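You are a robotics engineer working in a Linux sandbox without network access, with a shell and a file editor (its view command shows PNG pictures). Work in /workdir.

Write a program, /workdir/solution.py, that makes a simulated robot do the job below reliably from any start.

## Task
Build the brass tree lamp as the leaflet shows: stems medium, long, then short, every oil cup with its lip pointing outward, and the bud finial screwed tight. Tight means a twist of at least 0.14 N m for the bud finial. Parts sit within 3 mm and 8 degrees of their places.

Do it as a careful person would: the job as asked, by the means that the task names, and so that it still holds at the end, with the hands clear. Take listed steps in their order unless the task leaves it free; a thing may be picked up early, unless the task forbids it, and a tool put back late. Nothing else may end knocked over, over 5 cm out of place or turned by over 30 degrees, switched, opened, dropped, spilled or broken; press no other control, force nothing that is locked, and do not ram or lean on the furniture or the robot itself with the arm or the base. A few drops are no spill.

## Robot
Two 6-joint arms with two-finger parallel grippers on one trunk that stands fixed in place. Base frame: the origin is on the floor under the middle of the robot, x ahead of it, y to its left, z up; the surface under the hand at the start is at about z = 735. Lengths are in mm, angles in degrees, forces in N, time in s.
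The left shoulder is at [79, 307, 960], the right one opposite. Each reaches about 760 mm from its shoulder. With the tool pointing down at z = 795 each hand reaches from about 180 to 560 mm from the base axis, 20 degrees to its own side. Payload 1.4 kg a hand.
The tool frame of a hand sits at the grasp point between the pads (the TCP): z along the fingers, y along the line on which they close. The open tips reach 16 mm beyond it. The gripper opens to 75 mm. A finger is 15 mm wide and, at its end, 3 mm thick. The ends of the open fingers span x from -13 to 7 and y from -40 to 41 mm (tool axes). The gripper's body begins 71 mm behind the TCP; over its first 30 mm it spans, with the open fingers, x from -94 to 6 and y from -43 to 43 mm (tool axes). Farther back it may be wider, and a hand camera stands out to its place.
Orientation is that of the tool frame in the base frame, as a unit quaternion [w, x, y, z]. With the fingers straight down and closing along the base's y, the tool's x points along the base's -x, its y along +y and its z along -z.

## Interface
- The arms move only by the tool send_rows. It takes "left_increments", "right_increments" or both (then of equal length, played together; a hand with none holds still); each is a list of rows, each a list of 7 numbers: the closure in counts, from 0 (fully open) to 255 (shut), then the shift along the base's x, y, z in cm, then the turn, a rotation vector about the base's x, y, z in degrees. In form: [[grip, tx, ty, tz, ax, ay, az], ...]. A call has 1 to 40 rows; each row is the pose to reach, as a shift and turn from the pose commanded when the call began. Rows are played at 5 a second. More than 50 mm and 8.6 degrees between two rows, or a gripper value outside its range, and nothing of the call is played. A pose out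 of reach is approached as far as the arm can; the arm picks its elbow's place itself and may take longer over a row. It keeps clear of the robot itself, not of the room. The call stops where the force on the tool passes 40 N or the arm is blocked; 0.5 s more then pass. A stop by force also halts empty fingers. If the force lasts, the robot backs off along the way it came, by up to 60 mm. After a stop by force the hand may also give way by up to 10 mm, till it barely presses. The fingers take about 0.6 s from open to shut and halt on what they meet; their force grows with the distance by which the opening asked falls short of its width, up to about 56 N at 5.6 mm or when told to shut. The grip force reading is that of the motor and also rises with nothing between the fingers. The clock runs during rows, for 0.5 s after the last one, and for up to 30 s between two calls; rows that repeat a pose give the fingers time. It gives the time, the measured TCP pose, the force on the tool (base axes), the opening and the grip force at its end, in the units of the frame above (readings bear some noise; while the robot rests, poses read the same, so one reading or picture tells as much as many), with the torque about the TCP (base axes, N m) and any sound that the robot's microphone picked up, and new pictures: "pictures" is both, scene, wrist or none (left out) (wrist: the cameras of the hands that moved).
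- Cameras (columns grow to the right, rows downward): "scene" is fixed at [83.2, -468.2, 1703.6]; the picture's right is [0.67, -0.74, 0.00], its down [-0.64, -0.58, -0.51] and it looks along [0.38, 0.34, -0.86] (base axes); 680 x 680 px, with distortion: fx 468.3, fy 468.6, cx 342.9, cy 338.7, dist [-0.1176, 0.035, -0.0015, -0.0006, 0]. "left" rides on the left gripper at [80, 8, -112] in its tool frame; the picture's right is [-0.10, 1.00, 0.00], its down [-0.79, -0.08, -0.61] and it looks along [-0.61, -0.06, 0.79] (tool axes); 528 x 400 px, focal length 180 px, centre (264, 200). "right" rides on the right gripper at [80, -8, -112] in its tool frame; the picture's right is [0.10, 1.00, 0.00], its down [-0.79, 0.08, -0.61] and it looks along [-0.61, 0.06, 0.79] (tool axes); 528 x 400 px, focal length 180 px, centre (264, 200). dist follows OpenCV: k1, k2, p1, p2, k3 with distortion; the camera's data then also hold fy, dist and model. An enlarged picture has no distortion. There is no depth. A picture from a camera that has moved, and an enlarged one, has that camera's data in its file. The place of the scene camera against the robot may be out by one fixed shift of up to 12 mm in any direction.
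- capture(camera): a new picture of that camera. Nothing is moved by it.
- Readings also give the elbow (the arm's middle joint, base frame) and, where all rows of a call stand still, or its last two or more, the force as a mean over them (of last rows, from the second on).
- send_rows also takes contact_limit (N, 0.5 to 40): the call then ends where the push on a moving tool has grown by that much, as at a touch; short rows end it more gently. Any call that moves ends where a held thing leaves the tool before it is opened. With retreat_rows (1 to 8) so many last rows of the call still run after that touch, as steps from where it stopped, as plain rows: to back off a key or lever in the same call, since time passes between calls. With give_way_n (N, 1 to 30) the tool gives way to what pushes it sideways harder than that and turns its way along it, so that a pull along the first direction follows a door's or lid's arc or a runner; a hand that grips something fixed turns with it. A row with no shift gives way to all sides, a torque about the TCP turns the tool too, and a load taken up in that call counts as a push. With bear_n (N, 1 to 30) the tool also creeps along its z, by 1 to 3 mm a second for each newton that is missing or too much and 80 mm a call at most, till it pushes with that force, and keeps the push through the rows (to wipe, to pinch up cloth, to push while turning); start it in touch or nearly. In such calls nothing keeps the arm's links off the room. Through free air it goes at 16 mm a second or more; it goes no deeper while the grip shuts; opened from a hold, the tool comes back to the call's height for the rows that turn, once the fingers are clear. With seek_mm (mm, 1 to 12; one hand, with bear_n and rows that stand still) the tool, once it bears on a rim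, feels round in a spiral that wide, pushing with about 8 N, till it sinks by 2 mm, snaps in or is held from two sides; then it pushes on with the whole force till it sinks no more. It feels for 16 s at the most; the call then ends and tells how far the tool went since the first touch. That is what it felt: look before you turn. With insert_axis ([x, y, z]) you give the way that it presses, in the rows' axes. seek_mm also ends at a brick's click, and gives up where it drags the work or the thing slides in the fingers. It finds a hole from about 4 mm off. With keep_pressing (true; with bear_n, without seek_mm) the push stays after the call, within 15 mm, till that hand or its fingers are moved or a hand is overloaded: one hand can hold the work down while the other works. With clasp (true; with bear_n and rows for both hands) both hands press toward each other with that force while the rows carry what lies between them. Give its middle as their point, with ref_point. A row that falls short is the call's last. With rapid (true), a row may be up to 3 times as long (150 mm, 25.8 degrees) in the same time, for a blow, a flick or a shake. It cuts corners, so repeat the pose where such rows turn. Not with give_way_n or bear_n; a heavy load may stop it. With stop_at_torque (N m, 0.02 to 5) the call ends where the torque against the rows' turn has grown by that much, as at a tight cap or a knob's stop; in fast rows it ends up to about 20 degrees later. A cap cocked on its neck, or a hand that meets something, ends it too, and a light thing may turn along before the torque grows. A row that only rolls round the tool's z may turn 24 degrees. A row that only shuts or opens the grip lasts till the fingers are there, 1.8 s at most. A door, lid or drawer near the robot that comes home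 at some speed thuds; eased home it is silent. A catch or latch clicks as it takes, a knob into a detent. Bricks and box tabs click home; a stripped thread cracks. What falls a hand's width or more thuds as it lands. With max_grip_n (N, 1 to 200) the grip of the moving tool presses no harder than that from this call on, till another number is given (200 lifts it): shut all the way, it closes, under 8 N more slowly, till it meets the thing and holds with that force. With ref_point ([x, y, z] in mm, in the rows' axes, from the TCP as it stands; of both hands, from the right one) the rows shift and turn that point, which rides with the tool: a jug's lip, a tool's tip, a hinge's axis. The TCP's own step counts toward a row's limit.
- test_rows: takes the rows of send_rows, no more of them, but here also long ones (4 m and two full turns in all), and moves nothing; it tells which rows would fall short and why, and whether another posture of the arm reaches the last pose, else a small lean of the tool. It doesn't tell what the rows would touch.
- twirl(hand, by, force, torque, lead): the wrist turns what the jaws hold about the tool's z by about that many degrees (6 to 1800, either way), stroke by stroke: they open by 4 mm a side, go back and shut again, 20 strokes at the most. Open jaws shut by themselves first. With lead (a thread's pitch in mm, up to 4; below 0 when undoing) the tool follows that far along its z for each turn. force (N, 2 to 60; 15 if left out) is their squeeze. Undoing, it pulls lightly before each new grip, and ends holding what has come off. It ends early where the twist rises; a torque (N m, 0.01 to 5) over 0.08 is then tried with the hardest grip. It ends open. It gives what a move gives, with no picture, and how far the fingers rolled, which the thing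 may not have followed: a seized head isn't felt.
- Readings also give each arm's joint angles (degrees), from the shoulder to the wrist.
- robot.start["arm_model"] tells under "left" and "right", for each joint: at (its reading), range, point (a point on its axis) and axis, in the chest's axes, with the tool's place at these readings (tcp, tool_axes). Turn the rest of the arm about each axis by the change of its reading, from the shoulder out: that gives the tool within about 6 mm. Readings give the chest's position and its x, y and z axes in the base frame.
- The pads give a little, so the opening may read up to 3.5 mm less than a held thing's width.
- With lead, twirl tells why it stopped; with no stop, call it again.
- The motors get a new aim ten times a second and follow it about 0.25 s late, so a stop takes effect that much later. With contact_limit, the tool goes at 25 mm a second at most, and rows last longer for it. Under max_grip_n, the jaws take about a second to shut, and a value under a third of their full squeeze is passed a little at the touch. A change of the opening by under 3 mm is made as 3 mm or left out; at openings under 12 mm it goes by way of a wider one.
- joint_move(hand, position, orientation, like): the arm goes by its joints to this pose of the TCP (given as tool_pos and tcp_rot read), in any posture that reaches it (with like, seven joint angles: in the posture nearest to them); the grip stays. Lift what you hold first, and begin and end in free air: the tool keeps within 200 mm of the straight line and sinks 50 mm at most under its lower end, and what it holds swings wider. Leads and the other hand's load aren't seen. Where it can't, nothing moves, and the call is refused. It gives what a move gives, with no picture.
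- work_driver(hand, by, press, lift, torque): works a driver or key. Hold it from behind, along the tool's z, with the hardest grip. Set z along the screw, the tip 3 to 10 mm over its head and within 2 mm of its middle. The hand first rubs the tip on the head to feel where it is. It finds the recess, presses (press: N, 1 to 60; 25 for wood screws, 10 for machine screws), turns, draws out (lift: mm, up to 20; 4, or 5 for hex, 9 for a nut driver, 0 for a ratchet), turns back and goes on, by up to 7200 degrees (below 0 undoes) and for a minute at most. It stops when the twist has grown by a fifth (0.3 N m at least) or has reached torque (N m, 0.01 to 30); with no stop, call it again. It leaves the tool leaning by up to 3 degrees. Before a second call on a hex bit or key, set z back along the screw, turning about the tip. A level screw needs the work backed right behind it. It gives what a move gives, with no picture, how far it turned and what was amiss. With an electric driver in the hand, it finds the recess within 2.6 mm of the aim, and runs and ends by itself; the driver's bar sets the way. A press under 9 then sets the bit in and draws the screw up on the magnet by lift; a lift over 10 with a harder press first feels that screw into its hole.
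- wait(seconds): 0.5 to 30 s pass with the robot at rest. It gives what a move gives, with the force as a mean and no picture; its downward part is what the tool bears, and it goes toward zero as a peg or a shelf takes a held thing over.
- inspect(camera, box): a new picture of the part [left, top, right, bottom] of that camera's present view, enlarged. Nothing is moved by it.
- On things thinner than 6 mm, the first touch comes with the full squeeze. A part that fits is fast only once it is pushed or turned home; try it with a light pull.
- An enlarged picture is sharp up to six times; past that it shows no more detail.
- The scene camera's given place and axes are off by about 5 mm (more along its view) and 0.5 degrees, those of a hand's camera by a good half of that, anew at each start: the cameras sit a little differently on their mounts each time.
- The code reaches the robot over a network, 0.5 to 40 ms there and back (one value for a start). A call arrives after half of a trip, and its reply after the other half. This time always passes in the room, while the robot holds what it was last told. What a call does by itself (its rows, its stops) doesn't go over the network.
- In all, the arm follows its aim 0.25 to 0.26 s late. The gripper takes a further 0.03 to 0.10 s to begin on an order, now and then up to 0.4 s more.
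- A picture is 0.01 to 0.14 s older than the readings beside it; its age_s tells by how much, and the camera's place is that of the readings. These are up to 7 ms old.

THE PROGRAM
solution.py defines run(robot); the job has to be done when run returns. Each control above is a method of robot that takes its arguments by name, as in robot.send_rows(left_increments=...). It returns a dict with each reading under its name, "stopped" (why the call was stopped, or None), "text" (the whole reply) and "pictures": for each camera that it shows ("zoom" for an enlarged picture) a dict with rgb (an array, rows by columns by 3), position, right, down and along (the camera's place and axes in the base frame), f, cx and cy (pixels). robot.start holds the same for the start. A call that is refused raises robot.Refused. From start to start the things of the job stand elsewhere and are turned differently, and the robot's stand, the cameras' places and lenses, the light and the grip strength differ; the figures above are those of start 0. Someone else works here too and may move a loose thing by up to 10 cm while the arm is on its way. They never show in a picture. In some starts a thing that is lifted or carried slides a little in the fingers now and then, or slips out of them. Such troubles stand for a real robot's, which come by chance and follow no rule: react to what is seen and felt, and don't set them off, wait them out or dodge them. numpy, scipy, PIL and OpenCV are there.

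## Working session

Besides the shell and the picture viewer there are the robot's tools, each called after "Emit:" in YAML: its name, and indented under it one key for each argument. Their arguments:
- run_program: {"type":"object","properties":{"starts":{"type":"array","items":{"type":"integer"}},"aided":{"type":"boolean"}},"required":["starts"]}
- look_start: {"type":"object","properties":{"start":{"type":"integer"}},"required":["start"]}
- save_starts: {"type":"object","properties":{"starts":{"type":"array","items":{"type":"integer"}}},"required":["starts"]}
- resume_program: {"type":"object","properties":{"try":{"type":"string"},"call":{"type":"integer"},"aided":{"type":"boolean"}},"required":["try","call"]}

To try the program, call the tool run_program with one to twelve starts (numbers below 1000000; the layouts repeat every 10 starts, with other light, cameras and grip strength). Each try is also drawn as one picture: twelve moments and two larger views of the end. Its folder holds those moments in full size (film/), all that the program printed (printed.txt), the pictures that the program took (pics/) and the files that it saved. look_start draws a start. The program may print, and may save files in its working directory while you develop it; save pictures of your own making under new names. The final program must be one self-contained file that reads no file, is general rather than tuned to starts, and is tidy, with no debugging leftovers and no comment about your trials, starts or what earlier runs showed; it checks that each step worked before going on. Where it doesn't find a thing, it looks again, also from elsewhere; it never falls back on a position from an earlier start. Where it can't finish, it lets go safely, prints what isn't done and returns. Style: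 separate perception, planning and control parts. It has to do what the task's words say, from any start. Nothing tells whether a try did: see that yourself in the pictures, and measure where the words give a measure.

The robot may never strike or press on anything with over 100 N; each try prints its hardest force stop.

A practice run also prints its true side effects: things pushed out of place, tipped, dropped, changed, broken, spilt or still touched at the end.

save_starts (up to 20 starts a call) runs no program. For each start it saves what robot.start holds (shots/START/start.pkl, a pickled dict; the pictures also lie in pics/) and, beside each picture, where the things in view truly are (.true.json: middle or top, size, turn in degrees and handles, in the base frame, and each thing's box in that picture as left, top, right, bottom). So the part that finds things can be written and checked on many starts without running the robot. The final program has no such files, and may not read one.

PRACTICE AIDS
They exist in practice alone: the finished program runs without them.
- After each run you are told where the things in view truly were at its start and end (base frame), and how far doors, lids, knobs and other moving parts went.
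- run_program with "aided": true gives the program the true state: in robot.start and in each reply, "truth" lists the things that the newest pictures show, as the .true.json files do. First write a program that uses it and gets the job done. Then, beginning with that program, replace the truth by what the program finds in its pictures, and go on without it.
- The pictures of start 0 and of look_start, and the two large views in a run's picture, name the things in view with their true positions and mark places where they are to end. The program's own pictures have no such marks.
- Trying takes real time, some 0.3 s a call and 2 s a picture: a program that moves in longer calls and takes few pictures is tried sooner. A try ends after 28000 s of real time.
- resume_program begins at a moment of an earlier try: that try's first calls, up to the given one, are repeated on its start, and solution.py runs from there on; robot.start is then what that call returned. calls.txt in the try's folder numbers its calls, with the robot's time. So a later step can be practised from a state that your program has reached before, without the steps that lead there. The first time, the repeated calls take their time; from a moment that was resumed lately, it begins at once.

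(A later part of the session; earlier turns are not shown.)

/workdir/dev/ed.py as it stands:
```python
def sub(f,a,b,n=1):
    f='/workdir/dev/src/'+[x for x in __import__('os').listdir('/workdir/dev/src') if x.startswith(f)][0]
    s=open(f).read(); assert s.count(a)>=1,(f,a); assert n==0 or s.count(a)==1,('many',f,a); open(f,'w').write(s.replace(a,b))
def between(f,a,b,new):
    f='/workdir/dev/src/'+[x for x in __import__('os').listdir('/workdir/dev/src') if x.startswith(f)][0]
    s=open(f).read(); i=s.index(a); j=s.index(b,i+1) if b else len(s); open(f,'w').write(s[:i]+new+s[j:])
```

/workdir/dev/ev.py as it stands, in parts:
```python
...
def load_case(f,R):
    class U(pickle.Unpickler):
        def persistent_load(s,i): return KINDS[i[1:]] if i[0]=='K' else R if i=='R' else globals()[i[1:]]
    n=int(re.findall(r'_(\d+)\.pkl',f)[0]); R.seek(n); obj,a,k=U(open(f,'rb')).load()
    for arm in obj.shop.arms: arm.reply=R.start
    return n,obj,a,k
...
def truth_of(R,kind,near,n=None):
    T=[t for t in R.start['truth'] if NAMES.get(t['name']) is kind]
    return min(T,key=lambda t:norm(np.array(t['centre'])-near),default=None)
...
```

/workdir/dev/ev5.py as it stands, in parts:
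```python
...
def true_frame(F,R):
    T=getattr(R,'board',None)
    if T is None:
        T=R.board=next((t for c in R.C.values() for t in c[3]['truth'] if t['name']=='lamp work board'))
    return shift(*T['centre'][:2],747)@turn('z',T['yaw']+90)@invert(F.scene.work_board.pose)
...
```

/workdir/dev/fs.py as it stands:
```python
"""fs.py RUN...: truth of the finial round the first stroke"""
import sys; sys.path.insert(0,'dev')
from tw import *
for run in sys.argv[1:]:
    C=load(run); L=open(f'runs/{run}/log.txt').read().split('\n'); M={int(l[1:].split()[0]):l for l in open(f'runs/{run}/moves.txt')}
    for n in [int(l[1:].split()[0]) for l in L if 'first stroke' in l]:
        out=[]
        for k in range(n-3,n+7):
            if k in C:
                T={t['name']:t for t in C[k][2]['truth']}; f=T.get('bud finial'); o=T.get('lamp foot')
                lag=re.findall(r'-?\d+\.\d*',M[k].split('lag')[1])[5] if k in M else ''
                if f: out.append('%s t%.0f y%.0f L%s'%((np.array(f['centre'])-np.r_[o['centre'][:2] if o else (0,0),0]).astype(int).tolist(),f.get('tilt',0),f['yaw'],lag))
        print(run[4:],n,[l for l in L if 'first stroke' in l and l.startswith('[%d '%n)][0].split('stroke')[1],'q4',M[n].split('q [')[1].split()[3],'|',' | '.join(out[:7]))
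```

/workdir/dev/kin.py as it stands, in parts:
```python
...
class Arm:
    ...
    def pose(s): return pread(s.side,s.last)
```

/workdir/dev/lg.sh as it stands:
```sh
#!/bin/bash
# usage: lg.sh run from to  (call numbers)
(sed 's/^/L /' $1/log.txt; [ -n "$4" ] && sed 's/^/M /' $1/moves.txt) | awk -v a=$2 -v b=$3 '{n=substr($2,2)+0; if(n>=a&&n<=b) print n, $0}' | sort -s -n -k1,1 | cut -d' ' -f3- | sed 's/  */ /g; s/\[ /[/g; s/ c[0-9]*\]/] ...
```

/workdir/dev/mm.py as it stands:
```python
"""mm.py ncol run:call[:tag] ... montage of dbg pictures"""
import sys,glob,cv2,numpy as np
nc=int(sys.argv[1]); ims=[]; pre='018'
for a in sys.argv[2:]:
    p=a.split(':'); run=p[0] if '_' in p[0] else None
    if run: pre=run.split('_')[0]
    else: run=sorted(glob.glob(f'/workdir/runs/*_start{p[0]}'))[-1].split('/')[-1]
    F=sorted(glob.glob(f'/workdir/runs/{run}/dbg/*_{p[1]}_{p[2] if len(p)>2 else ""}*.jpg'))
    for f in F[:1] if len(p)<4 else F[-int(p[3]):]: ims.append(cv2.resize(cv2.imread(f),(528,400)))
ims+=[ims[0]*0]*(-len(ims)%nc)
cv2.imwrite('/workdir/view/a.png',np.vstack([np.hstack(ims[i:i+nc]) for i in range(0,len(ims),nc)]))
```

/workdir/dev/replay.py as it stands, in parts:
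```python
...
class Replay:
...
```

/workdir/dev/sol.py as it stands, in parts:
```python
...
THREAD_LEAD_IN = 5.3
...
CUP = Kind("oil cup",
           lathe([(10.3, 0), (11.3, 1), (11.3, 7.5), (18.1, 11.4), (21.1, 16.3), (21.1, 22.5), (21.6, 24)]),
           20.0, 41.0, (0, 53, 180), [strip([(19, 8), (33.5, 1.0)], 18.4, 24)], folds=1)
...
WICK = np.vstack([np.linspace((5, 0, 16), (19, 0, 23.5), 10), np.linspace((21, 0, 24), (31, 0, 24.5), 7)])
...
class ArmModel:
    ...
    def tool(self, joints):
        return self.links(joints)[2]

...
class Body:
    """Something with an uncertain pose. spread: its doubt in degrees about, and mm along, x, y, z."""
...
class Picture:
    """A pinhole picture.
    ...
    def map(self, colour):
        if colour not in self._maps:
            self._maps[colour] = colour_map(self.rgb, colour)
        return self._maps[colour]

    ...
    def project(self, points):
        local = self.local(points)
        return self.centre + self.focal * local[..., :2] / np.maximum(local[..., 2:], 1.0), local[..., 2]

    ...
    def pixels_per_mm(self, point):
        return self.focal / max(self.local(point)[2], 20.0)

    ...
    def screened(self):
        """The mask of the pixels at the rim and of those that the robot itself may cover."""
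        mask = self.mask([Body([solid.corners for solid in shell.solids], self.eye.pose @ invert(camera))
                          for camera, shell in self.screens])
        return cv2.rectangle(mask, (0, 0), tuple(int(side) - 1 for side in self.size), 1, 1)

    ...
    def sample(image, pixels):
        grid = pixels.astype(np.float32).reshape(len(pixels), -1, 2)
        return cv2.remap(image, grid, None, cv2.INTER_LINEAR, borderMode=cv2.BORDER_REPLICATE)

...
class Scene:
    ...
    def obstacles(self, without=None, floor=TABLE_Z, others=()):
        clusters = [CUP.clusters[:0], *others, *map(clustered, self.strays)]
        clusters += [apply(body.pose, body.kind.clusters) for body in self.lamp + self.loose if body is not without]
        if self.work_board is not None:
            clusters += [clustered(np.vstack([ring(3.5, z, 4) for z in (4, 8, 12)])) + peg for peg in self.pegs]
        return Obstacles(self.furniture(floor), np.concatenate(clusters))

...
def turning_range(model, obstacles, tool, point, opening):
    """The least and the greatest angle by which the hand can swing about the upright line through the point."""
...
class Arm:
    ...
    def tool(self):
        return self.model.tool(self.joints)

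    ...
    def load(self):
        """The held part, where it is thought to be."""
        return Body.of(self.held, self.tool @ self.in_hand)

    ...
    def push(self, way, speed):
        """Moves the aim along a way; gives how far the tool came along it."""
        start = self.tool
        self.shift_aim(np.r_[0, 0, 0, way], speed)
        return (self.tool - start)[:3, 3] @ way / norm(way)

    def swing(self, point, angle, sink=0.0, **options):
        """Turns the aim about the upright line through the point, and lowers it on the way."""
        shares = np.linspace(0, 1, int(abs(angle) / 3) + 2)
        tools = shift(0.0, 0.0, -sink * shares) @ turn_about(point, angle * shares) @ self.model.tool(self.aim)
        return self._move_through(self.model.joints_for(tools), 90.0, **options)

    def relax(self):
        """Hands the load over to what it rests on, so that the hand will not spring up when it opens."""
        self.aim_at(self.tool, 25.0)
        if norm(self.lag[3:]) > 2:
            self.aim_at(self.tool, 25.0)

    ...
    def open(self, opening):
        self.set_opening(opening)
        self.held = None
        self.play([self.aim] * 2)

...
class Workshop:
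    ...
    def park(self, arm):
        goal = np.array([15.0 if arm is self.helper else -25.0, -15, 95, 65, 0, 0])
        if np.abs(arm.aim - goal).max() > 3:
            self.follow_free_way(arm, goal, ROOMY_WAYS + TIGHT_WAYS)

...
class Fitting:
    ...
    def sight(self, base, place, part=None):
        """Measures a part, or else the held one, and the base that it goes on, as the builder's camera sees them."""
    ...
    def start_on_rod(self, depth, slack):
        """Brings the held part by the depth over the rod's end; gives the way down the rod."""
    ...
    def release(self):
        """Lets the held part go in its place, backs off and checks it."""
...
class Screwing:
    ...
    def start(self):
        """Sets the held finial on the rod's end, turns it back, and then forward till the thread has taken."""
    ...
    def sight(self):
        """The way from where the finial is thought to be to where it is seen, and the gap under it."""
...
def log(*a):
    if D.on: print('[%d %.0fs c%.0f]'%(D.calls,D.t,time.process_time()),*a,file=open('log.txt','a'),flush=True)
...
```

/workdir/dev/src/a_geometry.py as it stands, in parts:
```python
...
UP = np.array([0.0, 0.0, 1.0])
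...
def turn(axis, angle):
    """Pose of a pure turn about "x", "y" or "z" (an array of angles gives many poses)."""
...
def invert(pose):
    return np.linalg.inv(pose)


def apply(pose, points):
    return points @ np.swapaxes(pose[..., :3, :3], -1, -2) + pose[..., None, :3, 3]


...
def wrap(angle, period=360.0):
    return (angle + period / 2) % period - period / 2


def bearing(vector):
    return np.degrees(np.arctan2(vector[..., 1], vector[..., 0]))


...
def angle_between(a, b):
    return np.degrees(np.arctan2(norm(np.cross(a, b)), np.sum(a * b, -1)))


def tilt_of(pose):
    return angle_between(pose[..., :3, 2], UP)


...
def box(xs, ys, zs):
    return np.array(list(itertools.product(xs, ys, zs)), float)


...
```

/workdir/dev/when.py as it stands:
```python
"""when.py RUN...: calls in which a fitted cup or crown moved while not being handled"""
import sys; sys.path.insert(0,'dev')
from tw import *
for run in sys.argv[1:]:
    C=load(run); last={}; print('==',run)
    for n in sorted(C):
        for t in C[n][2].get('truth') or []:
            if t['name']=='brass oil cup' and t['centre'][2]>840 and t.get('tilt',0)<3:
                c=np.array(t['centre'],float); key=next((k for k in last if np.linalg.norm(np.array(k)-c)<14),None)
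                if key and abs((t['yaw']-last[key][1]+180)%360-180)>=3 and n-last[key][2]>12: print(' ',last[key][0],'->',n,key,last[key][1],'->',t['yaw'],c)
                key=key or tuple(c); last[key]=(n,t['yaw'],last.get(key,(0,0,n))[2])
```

View /workdir/view/a.png

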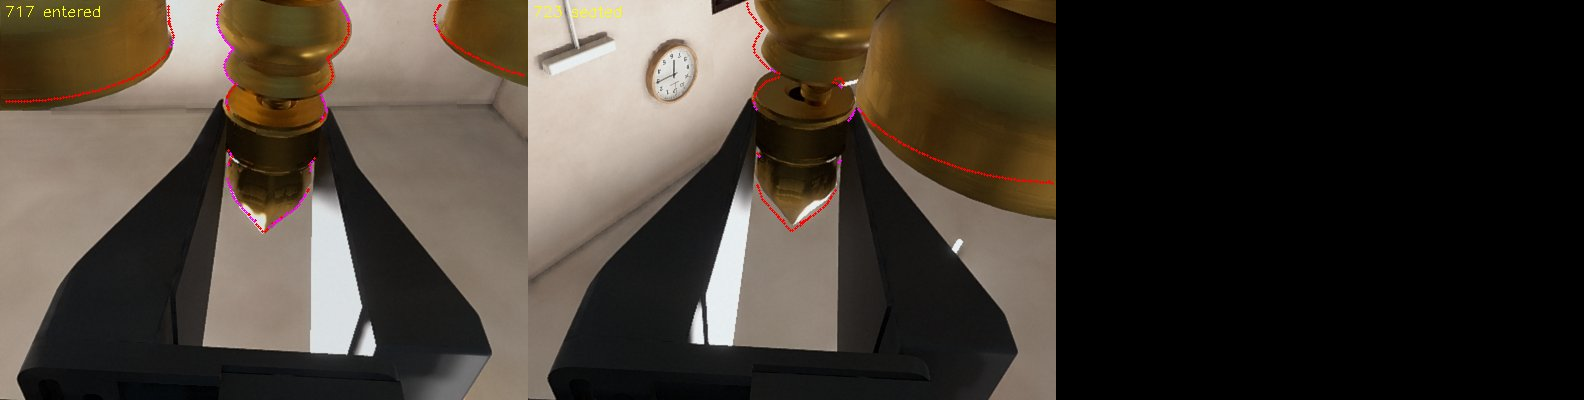

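```bash
cd /workdir/dev; cat > e41.py <<'E'
from ed import *
between('g_','    def start(self):','    def sight(self):','''    def start(self):
        """Rests the held finial on the rod's end and gives it a first turn, so that the thread takes."""
        builder, fitting = self.builder, self.fitting
        fitting.start_on_rod(THREAD_LEAD_IN, 3.0)
        builder.relax()
        builder.push(-UP, 18)
        fitting.side_view = False
        self.shop.park(self.shop.helper)
        point, aim = builder.load.pose[:3, 3], builder.model.tool(builder.aim)
        forward, _ = turning_range(builder.model, self.scene.obstacles(), aim, point, builder.opening + 16)
        log('first stroke', forward, _)  #dbg
        builder.swing(point, max(forward, -45), 0.5)
        fitting.release()

''')
E
python3 e41.py; cd ..; python3 dev/build.py; python3 dev/cy.py 019_start47 | cut -c1-150; python3 dev/mm.py 3 47:319 47:324 47:328 47:690 47:693 47:697 | tail -1; dev/lg.sh runs/019_start47 638 672 | cut -c1-150 | grep "in hand\|sight\|line up\|inserted\|look"
```

```text
== 019_start47
230 lo   45  lu -2 t2 (-0.5) in -2 t2 se -2 t2 ck -1 t0 (-1.1) m0.79 end -1
287 lo  -45  lu -1 t4 (+0.5) in -2 t4 se -2 t4 ck -3 t0 (-2.8) m0.80 end -3
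379 lo  135  lu +0 t1 (+0.2) in +0 t1 se +0 t1 ck +0 t0 (-1.2) m0.92 end +0
502 lo -135  lu +1 t0 (+0.2) in +1 t0 se +1 t0 ck +1 t0 (+5.3) m0.81 end +1
615 up    0  lu -1 t0 (+0.3) in -1 t1 se -1 t1 ck +0 t0 (-2.4) m0.69 end +1
672 up  119  lu +7 t0 (-0.4) in +8 t1 se +8 t1 ck +8 t0 (+7.6) m0.78 end -1
674 up  119  ck +8 t0 (+3.9) m0.70 end -1
676 up  119  ck +8 t0 (+7.0) m0.71 end -1
679 up  119  ck +8 t0 (+6.2) m0.85 end -1
745 up  119  lu -1 t1 (-0.3) in -1 t0 se -1 t0 ck -1 t0 (+0.3) m0.77 end -1
797 up -121  lu +1 t1 (+0.5) in +1 t1 se +1 t1 ck +1 t0 (+0.6) m0.76 end +1
[638 808s] look oil cup 0.94 [-0.1 -0. 0.13 1.63 -1.98 3.44]
[641 810s] look oil cup 0.95 [0.42 0.12 0.53 -0.04 1.29 -0.38]
[643 812s] look oil cup 0.92 [0.03 0.08 0.24 0.51 -0.57 -1.49]
[648 819s] in hand oil cup 0.69 [-0.59 0.2 -1.47 -0.31 0.05 -0.68] width 41.8
[650 824s] in hand oil cup 0.66 [-0.28 -0.5 0.11 2.56 -0.02 1.45] width 40.5
[654 831s] sight 0.58 0.89 [-0.16 0.35 -0.03 -0.29 0.11 0.51]
[654 831s] line up [-0.08 0.3 0.38 -3.32 1.15 -4.81] base [0.2 0.32 0.37 -1.61 0.87 0.13]
[657 832s] sight 0.62 0.94 [0.06 0.19 -0.15 -1.3 0.04 2.16]
[657 832s] line up [0. 0.17 -0.37 -0.09 2.75 1.8] base [0.28 0.69 -0.12 -1.18 1.18 -0.22]
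[660 833s] sight 0.63 0.93 [-0.09 0.59 -0.09 0.26 0.06 -0.22]
[660 833s] line up [-0.5 -0.12 -0.46 0.05 2.32 1.66] base [0.28 0.71 -0.06 -1.19 1.63 -0.29]
[663 835s] sight 0.64 0.90 [-0.15 -0.22 -0.05 0.54 0.02 -0.92]
[663 835s] line up [-0.57 -0.01 0.39 -1.45 -0.37 0.75] base [0.19 0.57 0.5 -1.49 2.01 -0.36]
[665 837s] inserted 9.6 of 10.2Traceback (most recent call last):
  File "/workdir/dev/mm.py", line 10, in <module>
    ims+=[ims[0]*0]*(-len(ims)%nc)
          ~~~^^^
IndexError: list index out of range
```

View /workdir/view/a.png

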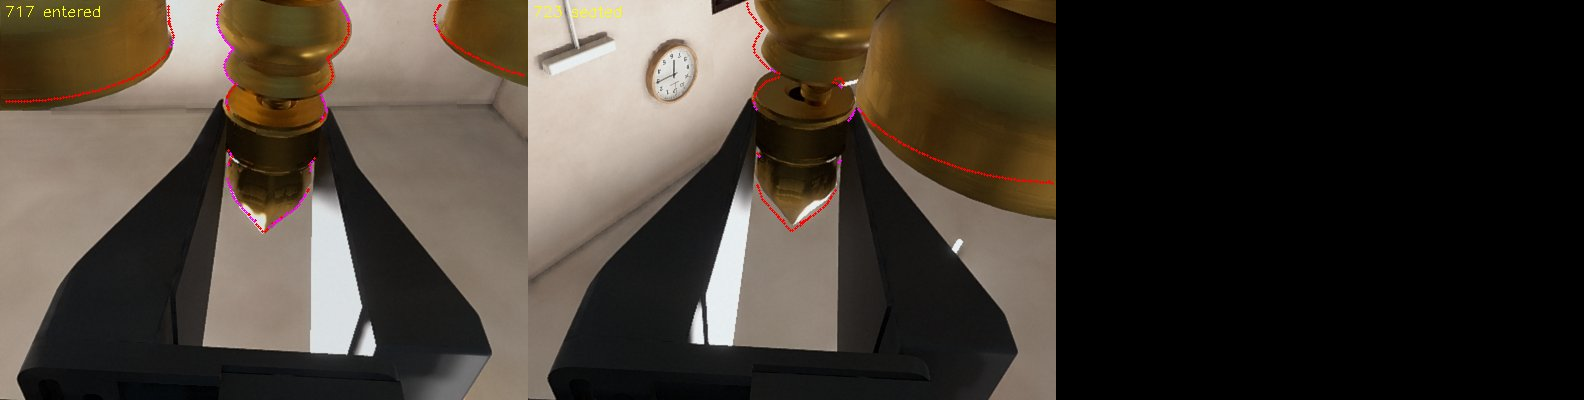

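```bash
cd /workdir; cat dev/mm.py | head -9; ls runs/019_start47/dbg | grep -E "_(3(1[89]|2[0-9])|6(4[6-9]|50|8[89]|9[0-8]))_" | tr '\n' ' '
```

```text
"""mm.py ncol run:call[:tag] ... montage of dbg pictures"""
import sys,glob,cv2,numpy as np
nc=int(sys.argv[1]); ims=[]; pre='018'
for a in sys.argv[2:]:
    p=a.split(':'); run=p[0] if '_' in p[0] else None
    if run: pre=run.split('_')[0]
    else: run=sorted(glob.glob(f'/workdir/runs/*_start{p[0]}'))[-1].split('/')[-1]
    F=sorted(glob.glob(f'/workdir/runs/{run}/dbg/*_{p[1]}_{p[2] if len(p)>2 else ""}*.jpg'))
    for f in F[:1] if len(p)<4 else F[-int(p[3]):]: ims.append(cv2.resize(cv2.imread(f),(528,400)))
177_320_look_in_hand.jpg 178_322_look_in_hand.jpg 179_326_sight.jpg 180_326_sight.jpg 181_329_sight.jpg 182_329_sight.jpg 346_648_look_in_hand.jpg 347_648_look_in_hand.jpg 348_648_look_in_hand.jpg 349_648_look_in_hand.jpg 350_648_look_in_hand.jpg 351_648_look_in_hand.jpg 352_650_look_in_hand.jpg 353_650_look_in_hand.jpg 354_650_look_in_hand.jpg 355_650_look_in_hand.jpg 356_650_look_in_hand.jpg 357_650_look_in_hand.jpg 382_689_look_in_hand.jpg 383_689_look_in_hand.jpg 384_689_look_in_hand.jpg 385_689_look_in_hand.jpg 386_689_look_in_hand.jpg 387_689_look_in_hand.jpg 388_691_look_in_hand.jpg 389_691_look_in_hand.jpg 390_691_look_in_hand.jpg 391_691_look_in_hand.jpg 392_691_look_in_hand.jpg 393_691_look_in_hand.jpg 394_695_sight.jpg 395_695_sight.jpg 396_698_sight.jpg 397_698_sight.jpg 
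```

```bash
cd /workdir; python3 dev/mm.py 3 47:322 47:326:sight:2 47:691 47:695:sight:2 47:648 47:650 47:654 | tail -1;  dev/lg.sh runs/019_start47 309 330 | cut -c1-150 | grep "in hand\|sight\|line up\|inserted\|look\|gripped";  dev/lg.sh runs/019_start47 680 698 | cut -c1-150 | grep "in hand\|sight\|line up\|inserted\|look\|gripped"
```

```text
[309 399s] look oil cup 0.93 [-0.32 0.24 0.37 1.52 -7.7 3.73]
[313 410s] look oil cup 0.94 [0.46 0.1 0.51 1.86 0.05 -0.42]
[315 412s] look oil cup 0.94 [0.09 0.01 -0.06 0.58 0.74 -2.17]
[318 417s] gripped oil cup width 40.5 of 41.0 [0.13 -0.06 0.16 -0.34 0. -1.97]
[320 419s] in hand oil cup 0.72 [-0.74 0.6 -1.03 -0.93 0.2 -0.39] width 40.5
[322 424s] in hand oil cup 0.72 [0.04 -0.14 -0.01 6.81 -0.23 4.7] width 40.0
[326 430s] sight 0.40 0.96 [0.02 -0.16 0.04 -0.45 0.02 0.62]
[326 430s] line up [0.66 0.12 0.36 -1.06 2.88 -5.45] base [0.36 0.15 -0.07 -0.45 1.28 -0.87]
[329 432s] sight 0.35 0.96 [0.55 0.13 -0.21 0.63 -0.42 -1.03]
[682 856s] look oil cup 0.65 [1.01 0.44 16.35 0.98 -3.72 -0.68]
[684 859s] look oil cup 0.78 [0.11 0.03 6.33 -0.89 1.76 1.19]
[687 864s] gripped oil cup width 41.0 of 41.0 [-0.19 -0.4 -0.19 1.16 0.12 -0.88]
[689 866s] in hand oil cup 0.50 [-1.46 -1.32 1.55 1.41 0.72 -1.95] width 41.0
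[691 868s] in hand oil cup 0.31 [-0.09 0.31 -0.01 -2.96 5.65 -2.89] width 41.0
[695 873s] sight 0.35 0.94 [0.03 -2.9 0.12 0.26 0.49 -3.23]
[695 873s] line up [2.31 2.24 -0.67 2.06 0.32 -9.12] base [0.19 0.07 -0.85 -0.54 1.9 -0.47]
[698 875s] sight 0.30 0.96 [0.92 -0.2 -0.24 -0.36 0.07 0.16]
```

View /workdir/view/a.png

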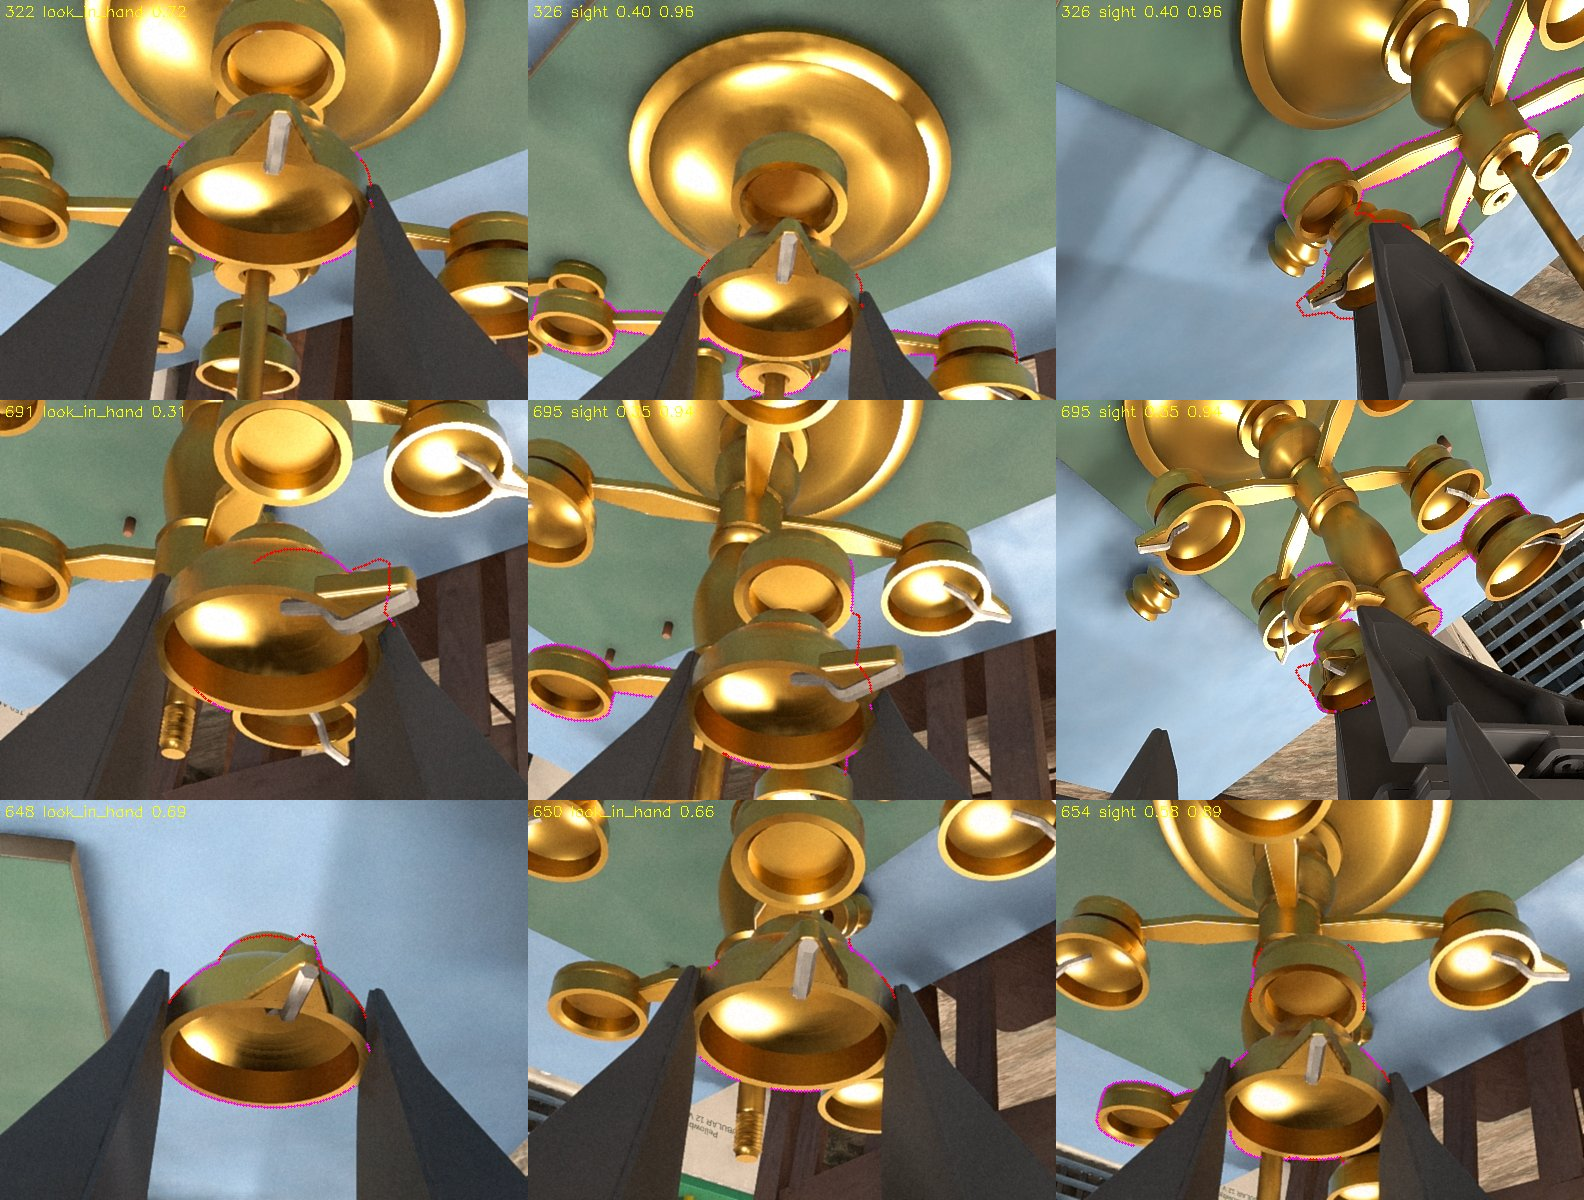

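```bash
cd /workdir/dev; cat ev5.py ev6.py ev7.py ld.py | cut -c1-230; ls ../cases; cat par.sh
```

```text
"""ev5.py kind runs: errors of sees() against truth (X=code to patch)"""
from ev import *
import ld
def true_frame(F,R):
    T=getattr(R,'board',None)
    if T is None:
        T=R.board=next((t for c in R.C.values() for t in c[3]['truth'] if t['name']=='lamp work board'))
    return shift(*T['centre'][:2],747)@turn('z',T['yaw']+90)@invert(F.scene.work_board.pose)
if __name__=='__main__':
  flt=sys.argv[1]; exec(os.environ.get('X',''),sys.modules['ld'].__dict__); E=[]
  old=ld.measured; got=[]
  ld.measured=lambda *a,**k:(got.append(old(*a,**k)),got[-1])[1]
  for run in sys.argv[2:]:
    for R,n,F,a,k in cases('018_start'+run if len(run)<4 else run,'sees'):
        arm,part,radius=a
        if flt not in part.kind.name or part.middle[2]>790: continue
        W=true_frame(F,R); F.sees(*a,**k); b=got[-1]; P=W@b.pose
        mine=apply(P,np.array([CENTRE.get(b.kind,b.kind.middle)]))[0]; t=truth_of(R,b.kind,mine)
        if t is None: continue
        S=turn('z',-bearing((W@b.pose-W@arm.model.camera(arm.joints))[:3,3]))[:3,:3]; e=S@(mine-t['centre'])
        ye=wrap(bearing(P[:3,0])-t['yaw']) if t['tilt']<10 and b.kind is CUP else 0
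        up=t['tilt']<10 or b.kind is not CUP
        if norm(e)<12 and up: E.append(np.r_[e,ye,b.match*100,b.middle[2]<752,arm.side=='left'])
        if os.environ.get('ALL') or b.match<.62 or (up and abs(ye)>3): print(run[-2:],n,arm.side[0],radius,'%.2f'%b.match,e.round(1),'yaw %.0f'%ye,'tilt %.0f/%d'%(tilt_of(b.pose),t['tilt']))
  E=np.array(E)
  for nm,s in(('table r',(E[:,5]==1)&(E[:,6]==0)),('board r',(E[:,5]==0)&(E[:,6]==0)),('table l',(E[:,5]==1)&(E[:,6]==1)),('board l',(E[:,5]==0)&(E[:,6]==1))):
    if s.any(): print(nm,s.sum(),'mean',E[s,:5].mean(0),'sd',E[s,:5].std(0))
"""ev6.py kind runs: chained in-hand errors (look_in_hand, sight) against truth"""
from ev5 import *
flt=sys.argv[1]; exec(os.environ.get('X',''),sys.modules['ld'].__dict__); E=[]; Y=[]
for run in sys.argv[2:]:
    run='018_start'+run if len(run)<4 else run; R=Replay('/workdir/runs/'+run); prev=None; line=''
    end=min([int(l[1:].split()[0]) for l in open(f'/workdir/runs/{run}/log.txt') if 'CKPT checking' in l]+[9999])
    Fs=sorted(glob.glob(f'/workdir/cases/{run}/*_*.pkl'),key=lambda f:int(re.findall(r'_(\d+)\.pkl',f)[0])); last=None
    def flush():
        global line,last
        if last is not None:
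            E.append(last)
            if os.environ.get('ALL') or abs(last[3])>2.5 or norm(last[:2])>2 or last[4]<55: print(run[-2:],line,'|',last.round(1))
        line=''; last=None
    for f in Fs:
        name=os.path.basename(f).rsplit('_',1)[0]
        if name=='sees': flush(); prev=None; continue
        n,F,a,k=load_case(f,R)
        if n>end: break
        arm=a[0] if name=='look_in_hand' else F.builder
        if name=='sight' and len(a)>2 or arm.held is None or flt not in arm.held.name: continue
        W=true_frame(F,R)
        def err(P):
            P=W@P; t=truth_of(R,arm.held,P[:3,3]); return wrap(bearing(P[:3,0])-t['yaw']),t
        if prev is not None: arm.in_hand=prev if norm(twist_between(prev,arm.in_hand)[:3])<90 else prev@arm.held.flip
        else: line='%d pick %+.0f'%(n,err(arm.load.pose)[0])
        if name=='look_in_hand' and len(a)==1 and arm.held is CUP and F.scene.foot and norm((arm.load.middle-F.scene.foot.pose[:3,3])[:2])<100 and arm.load.middle[2]>840 and prev is not None: a=(*a,CUP_OVER_LAMP_SPREAD)
        out=getattr(F,name)(*a,**k); prev=arm.in_hand
        line+=' %s %+.0f'%(name[0],err(arm.load.pose)[0])
        if name=='sight':
            load,seen=out; ye,t=err(load.pose); S=turn('z',-bearing(W[:3,:3]@(load.middle-arm.model.camera(arm.joints)[:3,3])))[:3,:3]
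            foot=truth_of(R,FOOT,0) or truth_of(R,MEDIUM,0); z0=747 if a[0].kind is FOOT else F.scene.seat(a[0].kind)[2,3]
            mine=W[:3,:3]@(apply(load.pose,np.array([CENTRE.get(arm.held,arm.held.middle)]))[0]-seen.pose[:3,3])
            cr=truth_of(R,a[0].kind,0); be=wrap(bearing((W@seen.pose)[:3,0])-cr['yaw']-(45 if a[0].kind is LOWER_CROWN else 90),360/a[0].kind.folds) if a[0].kind.reach and cr else 0
            last=np.r_[S@(mine-np.array(t['centre'])+np.r_[foot['centre'][:2],z0]),(ye-be)*(arm.held is CUP),load.match*100,tilt_of(load.pose)-t['tilt'],be]
    flush()
E=np.array(E); print(len(E),'depth across z yaw match tilt baseyaw\nmean',E.mean(0),'\nsd',E.std(0),'\nmax',np.abs(E).max(0))
"""ev7.py kind runs: CHECK sightings against truth"""
from ev5 import *
flt=sys.argv[1]; exec(os.environ.get('X',''),sys.modules['ld'].__dict__); E=[]
for run in sys.argv[2:]:
    run='018_start'+run if len(run)<4 else run
    end=min([int(l[1:].split()[0]) for l in open(f'/workdir/runs/{run}/log.txt') if 'CKPT checking' in l]+[9999])
    for R,n,F,a,k in cases(run,'sight'):
        if len(a)<3 or flt not in a[2].kind.name or (n>end)!=bool(os.environ.get('END')): continue
        base,place,part=a; seen,under=F.sight(*a,**k); W=true_frame(F,R)
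        pose=base.pose@invert(under.pose)@seen.pose if under.match>.5 else seen.pose
        e=twist_between(part.pose,pose); t=truth_of(R,part.kind,(W@part.pose)[:3,3])
        tl=wrap(t['yaw']-bearing((W@under.pose@place)[:3,0])) if t else np.nan
        E.append(np.r_[e,tl,seen.match*100])
        if os.environ.get('ALL') or not sits_well(part,pose) or seen.match<.55: print(run[-2:],n,'side' if F.side_view else '    ','%.2f %.2f'%(seen.match,under.match),e.round(1),'true lip %.0f tilt %s z %s'%(tl,t['tilt'],t['centr
E=np.array(E); print(len(E),'mean',E.mean(0),'\nsd',E.std(0))
import sys,io,contextlib,glob,os
sys.path.insert(0,'/workdir/dev')
src=open('/workdir/dev/sol.py').read(); exec(compile(src,'sol.py','exec'))
import json
def cam_pose(c): return make_pose(Rotation.from_matrix(np.array([c['right'],c['down'],c['along']]).T).as_matrix(),c['position'])
class FakeRobot:
    start={'right_tool_pos':0}
def state(run,n=None):
    f=sorted(glob.glob(run+'/ck/*.pkl'),key=lambda f:int(os.path.basename(f)[:-4]))[0] if n is None else f'{run}/ck/{n}.pkl'
    return restore(FakeRobot(),f)
def calls(run):
    out={}; f=open(run+'/calls.pkl','rb')
    try:
        while 1: c=pickle.load(f); out[c[0]]=c[1:]
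    except EOFError: return out
def pic(A,f,side=None,opening=75.,spread=FIXED):
    c=json.load(open(f[:-4]+'.json')); P=cam_pose(c)
    arm=A.shop.builder if (side or ('left' if 'left' in f else 'right'))=='right' else A.shop.helper
    q=arm.model.read_joints(P@invert(arm.read_mount))
    p=Picture(cv2.imread(f)[...,::-1].copy(),c['f'],(c['cx']-.5,c['cy']-.5),Body([],arm.model.camera(q),spread),[i for i in hand_shells(arm.model.tool(q),opening) if i[1] is not CAMERA],(),A.scene.ledges); p.joints=q; p.arm=arm
    return p
018_start30
018_start31
018_start33
018_start34
018_start36
018_start38
019_start42
019_start43
019_start47
019_start48
019_start49
#!/bin/bash
# par.sh script: runs it on two halves of the recorded runs
cd /workdir/dev
python3 $1 017_start21 017_start22 018_start30 018_start31 018_start33 019_start42 019_start45 019_start47 > /tmp/p1.txt 2>&1 &
python3 $1 017_start25 017_start29 018_start34 018_start36 018_start38 019_start43 019_start48 019_start49 > /tmp/p2.txt 2>&1
wait; cat /tmp/p1.txt /tmp/p2.txt | cut -c1-170
```

```bash
cd /workdir/dev; cat > wk0.py <<'E'
"""collects (tag, pictures, cup, true yaw error) for cups"""
from ev5 import *
import pickle
OUT=[]; old=ld.fit; got=[]
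def spy(pictures,bodies,reaches,clutter=()):
    old(pictures,bodies,reaches,clutter); got.append((pictures,bodies,list(clutter)))
ld.fit=spy
for run in sys.argv[2:]:
    R=Replay('/workdir/runs/'+run)
    end=min([int(l[1:].split()[0]) for l in open(f'/workdir/runs/{run}/log.txt') if 'CKPT checking' in l]+[9999])
    for f in sorted(glob.glob(f'/workdir/cases/{run}/*_*.pkl'),key=lambda f:int(re.findall(r'_(\d+)\.pkl',f)[0])):
        name=os.path.basename(f).rsplit('_',1)[0]; n,F,a,k=load_case(f,R)
        if n>end: break
        arm=a[0] if name!='sight' else F.builder
        kind=a[1].kind if name=='sees' else a[2].kind if name=='sight' and len(a)>2 else arm.held
        if kind is not CUP: continue
        got.clear(); getattr(F,name)(*a,**k)
        if name=='sight': P,B,C=got[-1]; cup=B[0]; C=C+B[1:]
        else: P,B,C=max([g for g in got if g[1][0].match>0] or got,key=lambda g:g[1][0].match); cup=B[0]
        W=true_frame(F,R); t=truth_of(R,CUP,(W@cup.pose)[:3,3])
        if t is None or t['tilt']>12 or tilt_of(cup.pose)>15: continue
        tag='check' if name=='sight' and len(a)>2 else name
        pics=[dict(rgb=p.rgb,focal=p.focal,centre=p.centre,eye=p.eye.pose,own=p.own_hand,other=p.other_arm) for p in P]
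        for d,p in zip(pics,P): d['screen']=np.packbits(p.screened()); del d['own'],d['other']
        OUT.append((run[-2:],n,tag,pics,cup.pose,cup.match,wrap(t['yaw']-bearing((W@cup.pose)[:3,0]))))
for o in OUT:
    for d in o[3]: d['rgb']=cv2.imencode('.png',d['rgb'])[1]
pickle.dump(OUT,open(sys.argv[1],'wb')); print(len(OUT))
E
(python3 wk0.py /tmp/wk_a.pkl 018_start30 018_start31 018_start33 018_start34 018_start36 018_start38 > /tmp/p1.txt 2>&1 &  python3 wk0.py /tmp/wk_b.pkl 019_start42 019_start43 019_start47 019_start48 019_start49 > /tmp/p2.txt 2>&1; wait); tail -3 /tmp/p1.txt /tmp/p2.txt; ls -la /tmp/wk_*
```

```text
-rw-r--r-- 1 agent agent 240872321 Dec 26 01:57 /tmp/wk_a.pkl
-rw-r--r-- 1 agent agent 205050055 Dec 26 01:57 /tmp/wk_b.pkltail: option used in invalid context -- 3
```

```bash
cd /workdir/dev; cat > wk.py <<'E'
from ld import *
import pickle
def data():
    for f in('/tmp/wk_a.pkl','/tmp/wk_b.pkl'):
        for run,n,tag,pics,pose,match,dy in pickle.load(open(f,'rb')):
            P=[]
            for d in pics:
                p=Picture(cv2.imdecode(d['rgb'],1),d['focal'],d['centre'],Body([],d['eye'])); p.screen=np.unpackbits(d['screen']).reshape(p.rgb.shape[:2]); P.append(p)
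            yield run,n,tag,P,pose,match,dy
E
cat > wk1.py <<'E'
from wk import *
ims={}
for run,n,tag,P,pose,match,dy in data():
    if match<.75: continue
    T=pose@turn('z',dy); p=P[0]; v=apply(invert(T),p.eye.pose[None,:3,3])[0]; az=int(round(abs(bearing(v))/45))
    key=(az,run)
    if key in ims or sum(k[0]==az for k in ims)>=4 or run in('30','33','36','38'): continue
    c=p.project(apply(T,np.array([[17.,0,22]])))[0][0]; s=9/p.pixels_per_mm(T[:3,3]); M=np.c_[np.eye(2)*s,190-c*s]
    im=cv2.warpAffine(p.rgb,M,(380,380),flags=cv2.INTER_CUBIC)
    for u in p.project(apply(T,WICK))[0]: cv2.circle(im,tuple((u*s+M[:,2]).round().astype(int).tolist()),1,(255,0,0),-1)
    cv2.putText(im,'%s %d %s'%(run,n,tag),(4,14),0,.5,(255,0,255)); ims[key]=im[40:340,:,::-1]
L=[ims[k] for k in sorted(ims)][:16]; L+=[L[0]*0]*(-len(L)%4)
cv2.imwrite('../view/a.png',np.vstack([np.hstack(L[i:i+4]) for i in range(0,len(L),4)]))
E
python3 wk1.py
```

```text
(no output)
```

View /workdir/view/a.png

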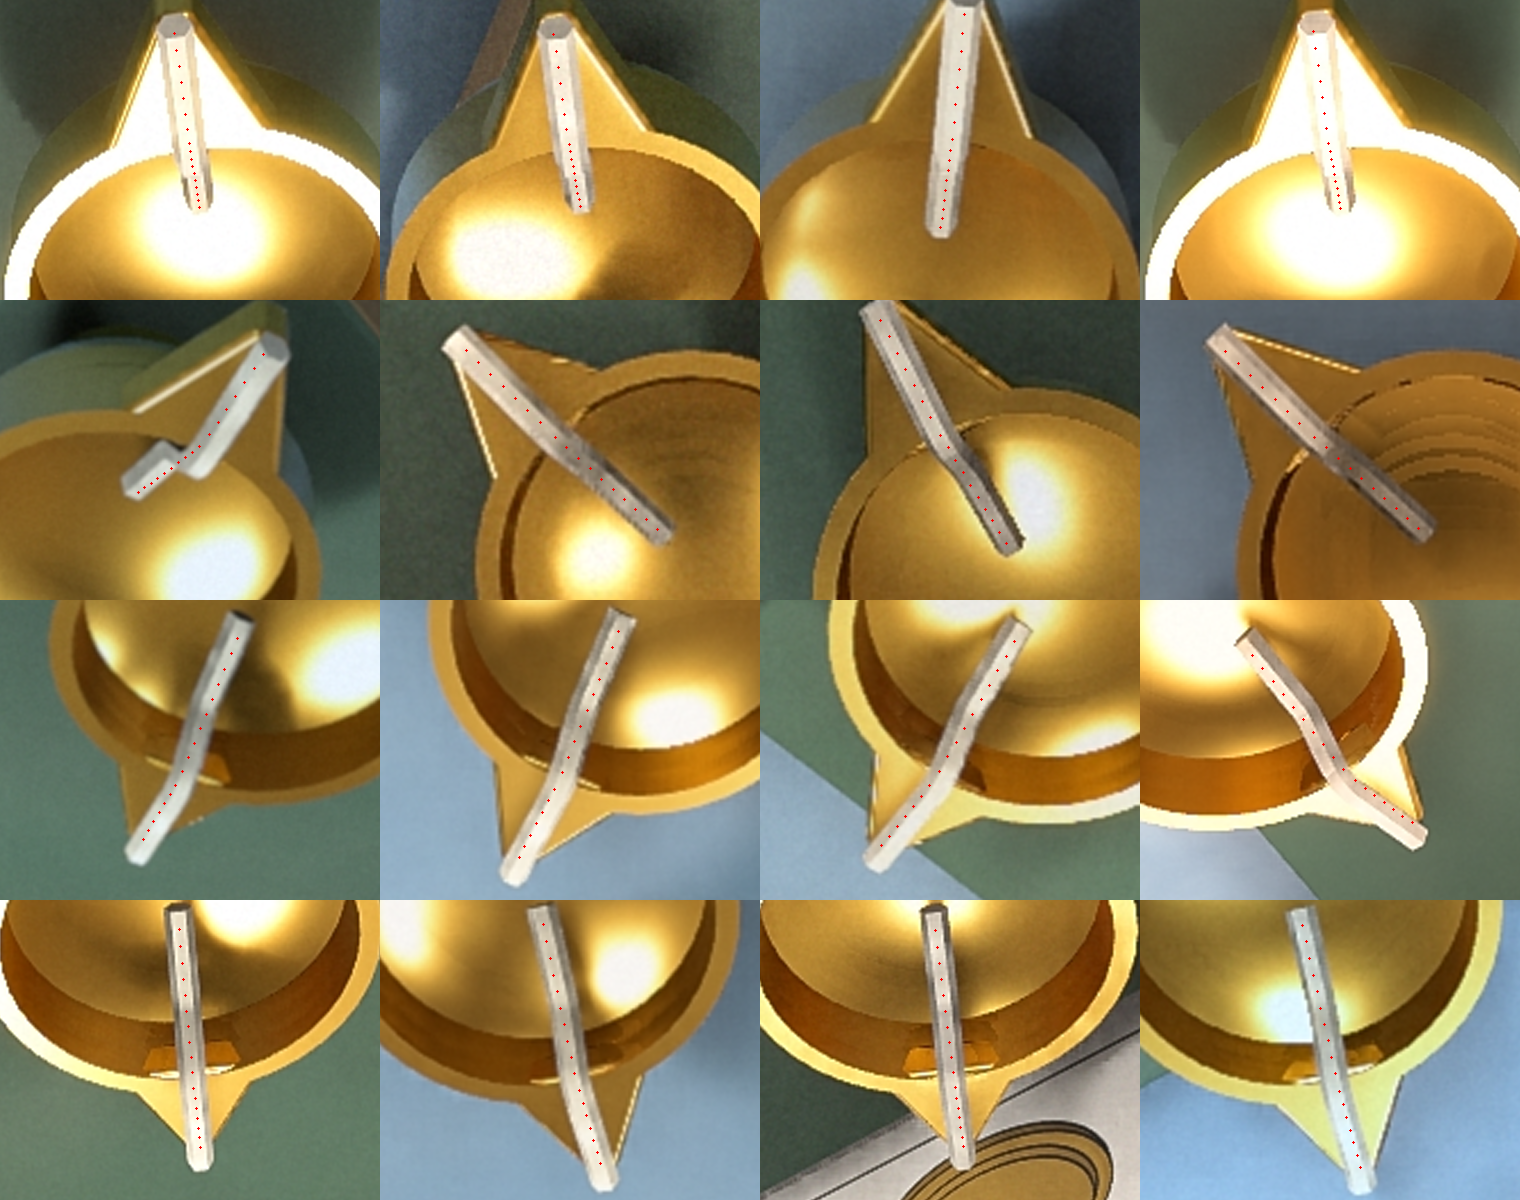

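```bash
cd /workdir/dev; cat > wk2.py <<'E'
from wk import *
xs=np.arange(1,37,2.); zs=np.arange(13,29,.5); acc=np.zeros((len(xs),len(zs))); ys=np.arange(-4,4.01,.25); prof=np.zeros(len(ys)); rs=np.arange(16,24,.25); RP=[]; k=0; wx=np.zeros(40); m=0
for run,n,tag,P,pose,match,dy in data():
    if match<.78: continue
    T=pose@turn('z',dy); p=P[0]; v=apply(invert(T),p.eye.pose[None,:3,3])[0]; el=angle_between(v-CUP.middle,UP); w=p.map('white')
    if p.pixels_per_mm(T[:3,3])<3: continue
    if 30<abs(bearing(v))<150 and el>22:
        g=box(xs,[0],zs); acc+=p.sample(w,p.project(apply(T,g))[0]).reshape(acc.shape); k+=1
    if abs(bearing(v))>165:
        prof+=p.sample(w,p.project(apply(T,box([22.,24],ys,[24.8])))[0]).reshape(2,-1).mean(0); m+=1
    if 25<el<65:
        a=bearing(v)+180+np.arange(-50,51,10.); a=a[np.abs(wrap(a))>25]
        g=np.array([[[r*np.cos(np.radians(b)),r*np.sin(np.radians(b)),24] for r in rs] for b in a])
        RP.append(p.sample(p.map('rim'),p.project(apply(T,g.reshape(-1,3)))[0]).reshape(len(a),-1).mean(0))
acc/=k; print(k)
for x,row in zip(xs,acc):
    e=np.maximum(row-(row.max()+row.min())/2,0); print('%d:%.1f(%.2f)'%(x,(e@zs)/e.sum(),row.max()),end=' ')
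print('\n',m,(prof/m).round(2)); RP=np.array(RP); d=RP[:,2:]-RP[:,:-2]; r=rs[1:-1][d[:,:20].argmax(1)]; print(len(RP),np.percentile(r,[5,25,50,75,95]),np.percentile((RP[:,4:]-RP[:,:-4])[:,:18].max(1),[5,25,50,75,95]))
E
python3 wk2.py
```

```text
27
1:16.4(0.31) 3:16.1(0.81) 5:15.3(0.99) 7:15.8(0.99) 9:16.4(0.97) 11:17.4(0.96) 13:18.5(0.95) 15:20.5(0.94) 17:22.9(0.97) 19:24.8(0.96) 21:25.7(0.97) 23:26.0(1.00) 25:26.1(1.00) 27:26.1(1.00) 29:26.1(1.00) 31:26.1(1.00) 33:25.3(0.99) 35:23.8(0.91) 
 115 [0.22 0.2  0.2  0.19 0.19 0.19 0.2  0.25 0.42 0.69 0.9  0.98 0.99 1.   1.   1.   1.   1.   1.   0.99 0.97 0.88 0.68 0.43 0.24 0.17 0.15 0.16 0.16 0.16 0.17 0.18 0.2 ]
402 [19.25 19.25 19.5  19.5  19.75] [0.23 0.35 0.52 0.69 0.88]
```

```bash
cd /workdir/dev; cat > all.sh <<'E'
#!/bin/bash
# all.sh: cup evaluations; summaries only
cd /workdir/dev; RUNS="30 31 33 34 36 38 019_start42 019_start43 019_start47 019_start48 019_start49"
python3 ev6.py cup $RUNS > /tmp/p6.txt 2>&1 &
python3 ev7.py cup $RUNS > /tmp/p7.txt 2>&1; [ -n "$1" ] && python3 ev5.py cup $RUNS > /tmp/p5.txt 2>&1
wait; echo "in hand: $(($(wc -l < /tmp/p6.txt)-4)) flagged"; tail -n 4 /tmp/p6.txt; echo "check: $(($(wc -l < /tmp/p7.txt)-2)) flagged"; tail -n 3 /tmp/p7.txt; [ -n "$1" ] && { echo "sees: $(($(wc -l < /tmp/p5.txt)-4)) flagged"; tail -n 4 /tmp/p5.txt; }
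E
chmod +x all.sh; sed -i "s/^E=np.array(E); print(len(E),'mean',E.mean(0),'\\\\nsd',E.std(0))/E=np.array(E); d=(E[:,2]-E[:,6])[np.isfinite(E[:,6])\&(E[:,7]>55)]; print(len(E),'mean',np.nanmean(E,0),'\\\\nsd',np.nanstd(E,0),'\\\\nyaw err pct',np.percentile(np.abs(d),[50,75,90,97,100]))/" ev7.py; tail -1 ev7.py; time ./all.sh 1
```

```text
E=np.array(E); d=(E[:,2]-E[:,6])[np.isfinite(E[:,6])&(E[:,7]>55)]; print(len(E),'mean',np.nanmean(E,0),'\nsd',np.nanstd(E,0),'\nyaw err pct',np.percentile(np.abs(d),[50,75,90,97,100]))
in hand: 23 flagged
83 depth across z yaw match tilt baseyaw
mean [ 0.48 -0.2   2.05  0.86 63.62 -0.24 -0.09] 
sd [1.05 0.93 2.16 3.03 8.81 1.49 0.41] 
max [ 4.64  2.98 15.68 20.96 79.43  7.78  1.07]
check: 28 flagged
103 mean [ 0.38 -0.29  0.8   0.35 -0.12  0.72 -0.98 73.72] 
sd [ 1.45  1.16 23.05  1.35  0.94  0.95  5.02 15.1 ] 
yaw err pct [ 1.3   2.72  4.86  6.95 18.6 ]
sees: 15 flagged
table r 131 mean [ 1.12  0.04  2.72 -0.02 91.  ] sd [2.72 1.78 1.14 0.73 9.53]
board r 82 mean [ 1.16  0.    3.13  0.01 91.2 ] sd [2.02 2.04 1.1  0.89 2.82]
table l 37 mean [-0.45  1.17  3.79 -0.31 92.14] sd [2.38 3.68 0.8  0.59 2.34]
board l 166 mean [-0.71  1.08  2.64 -0.36 91.28] sd [3.05 3.64 1.21 0.75 3.03]
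real	2m32.386s
user	4m41.209s
sys	0m4.695s
```

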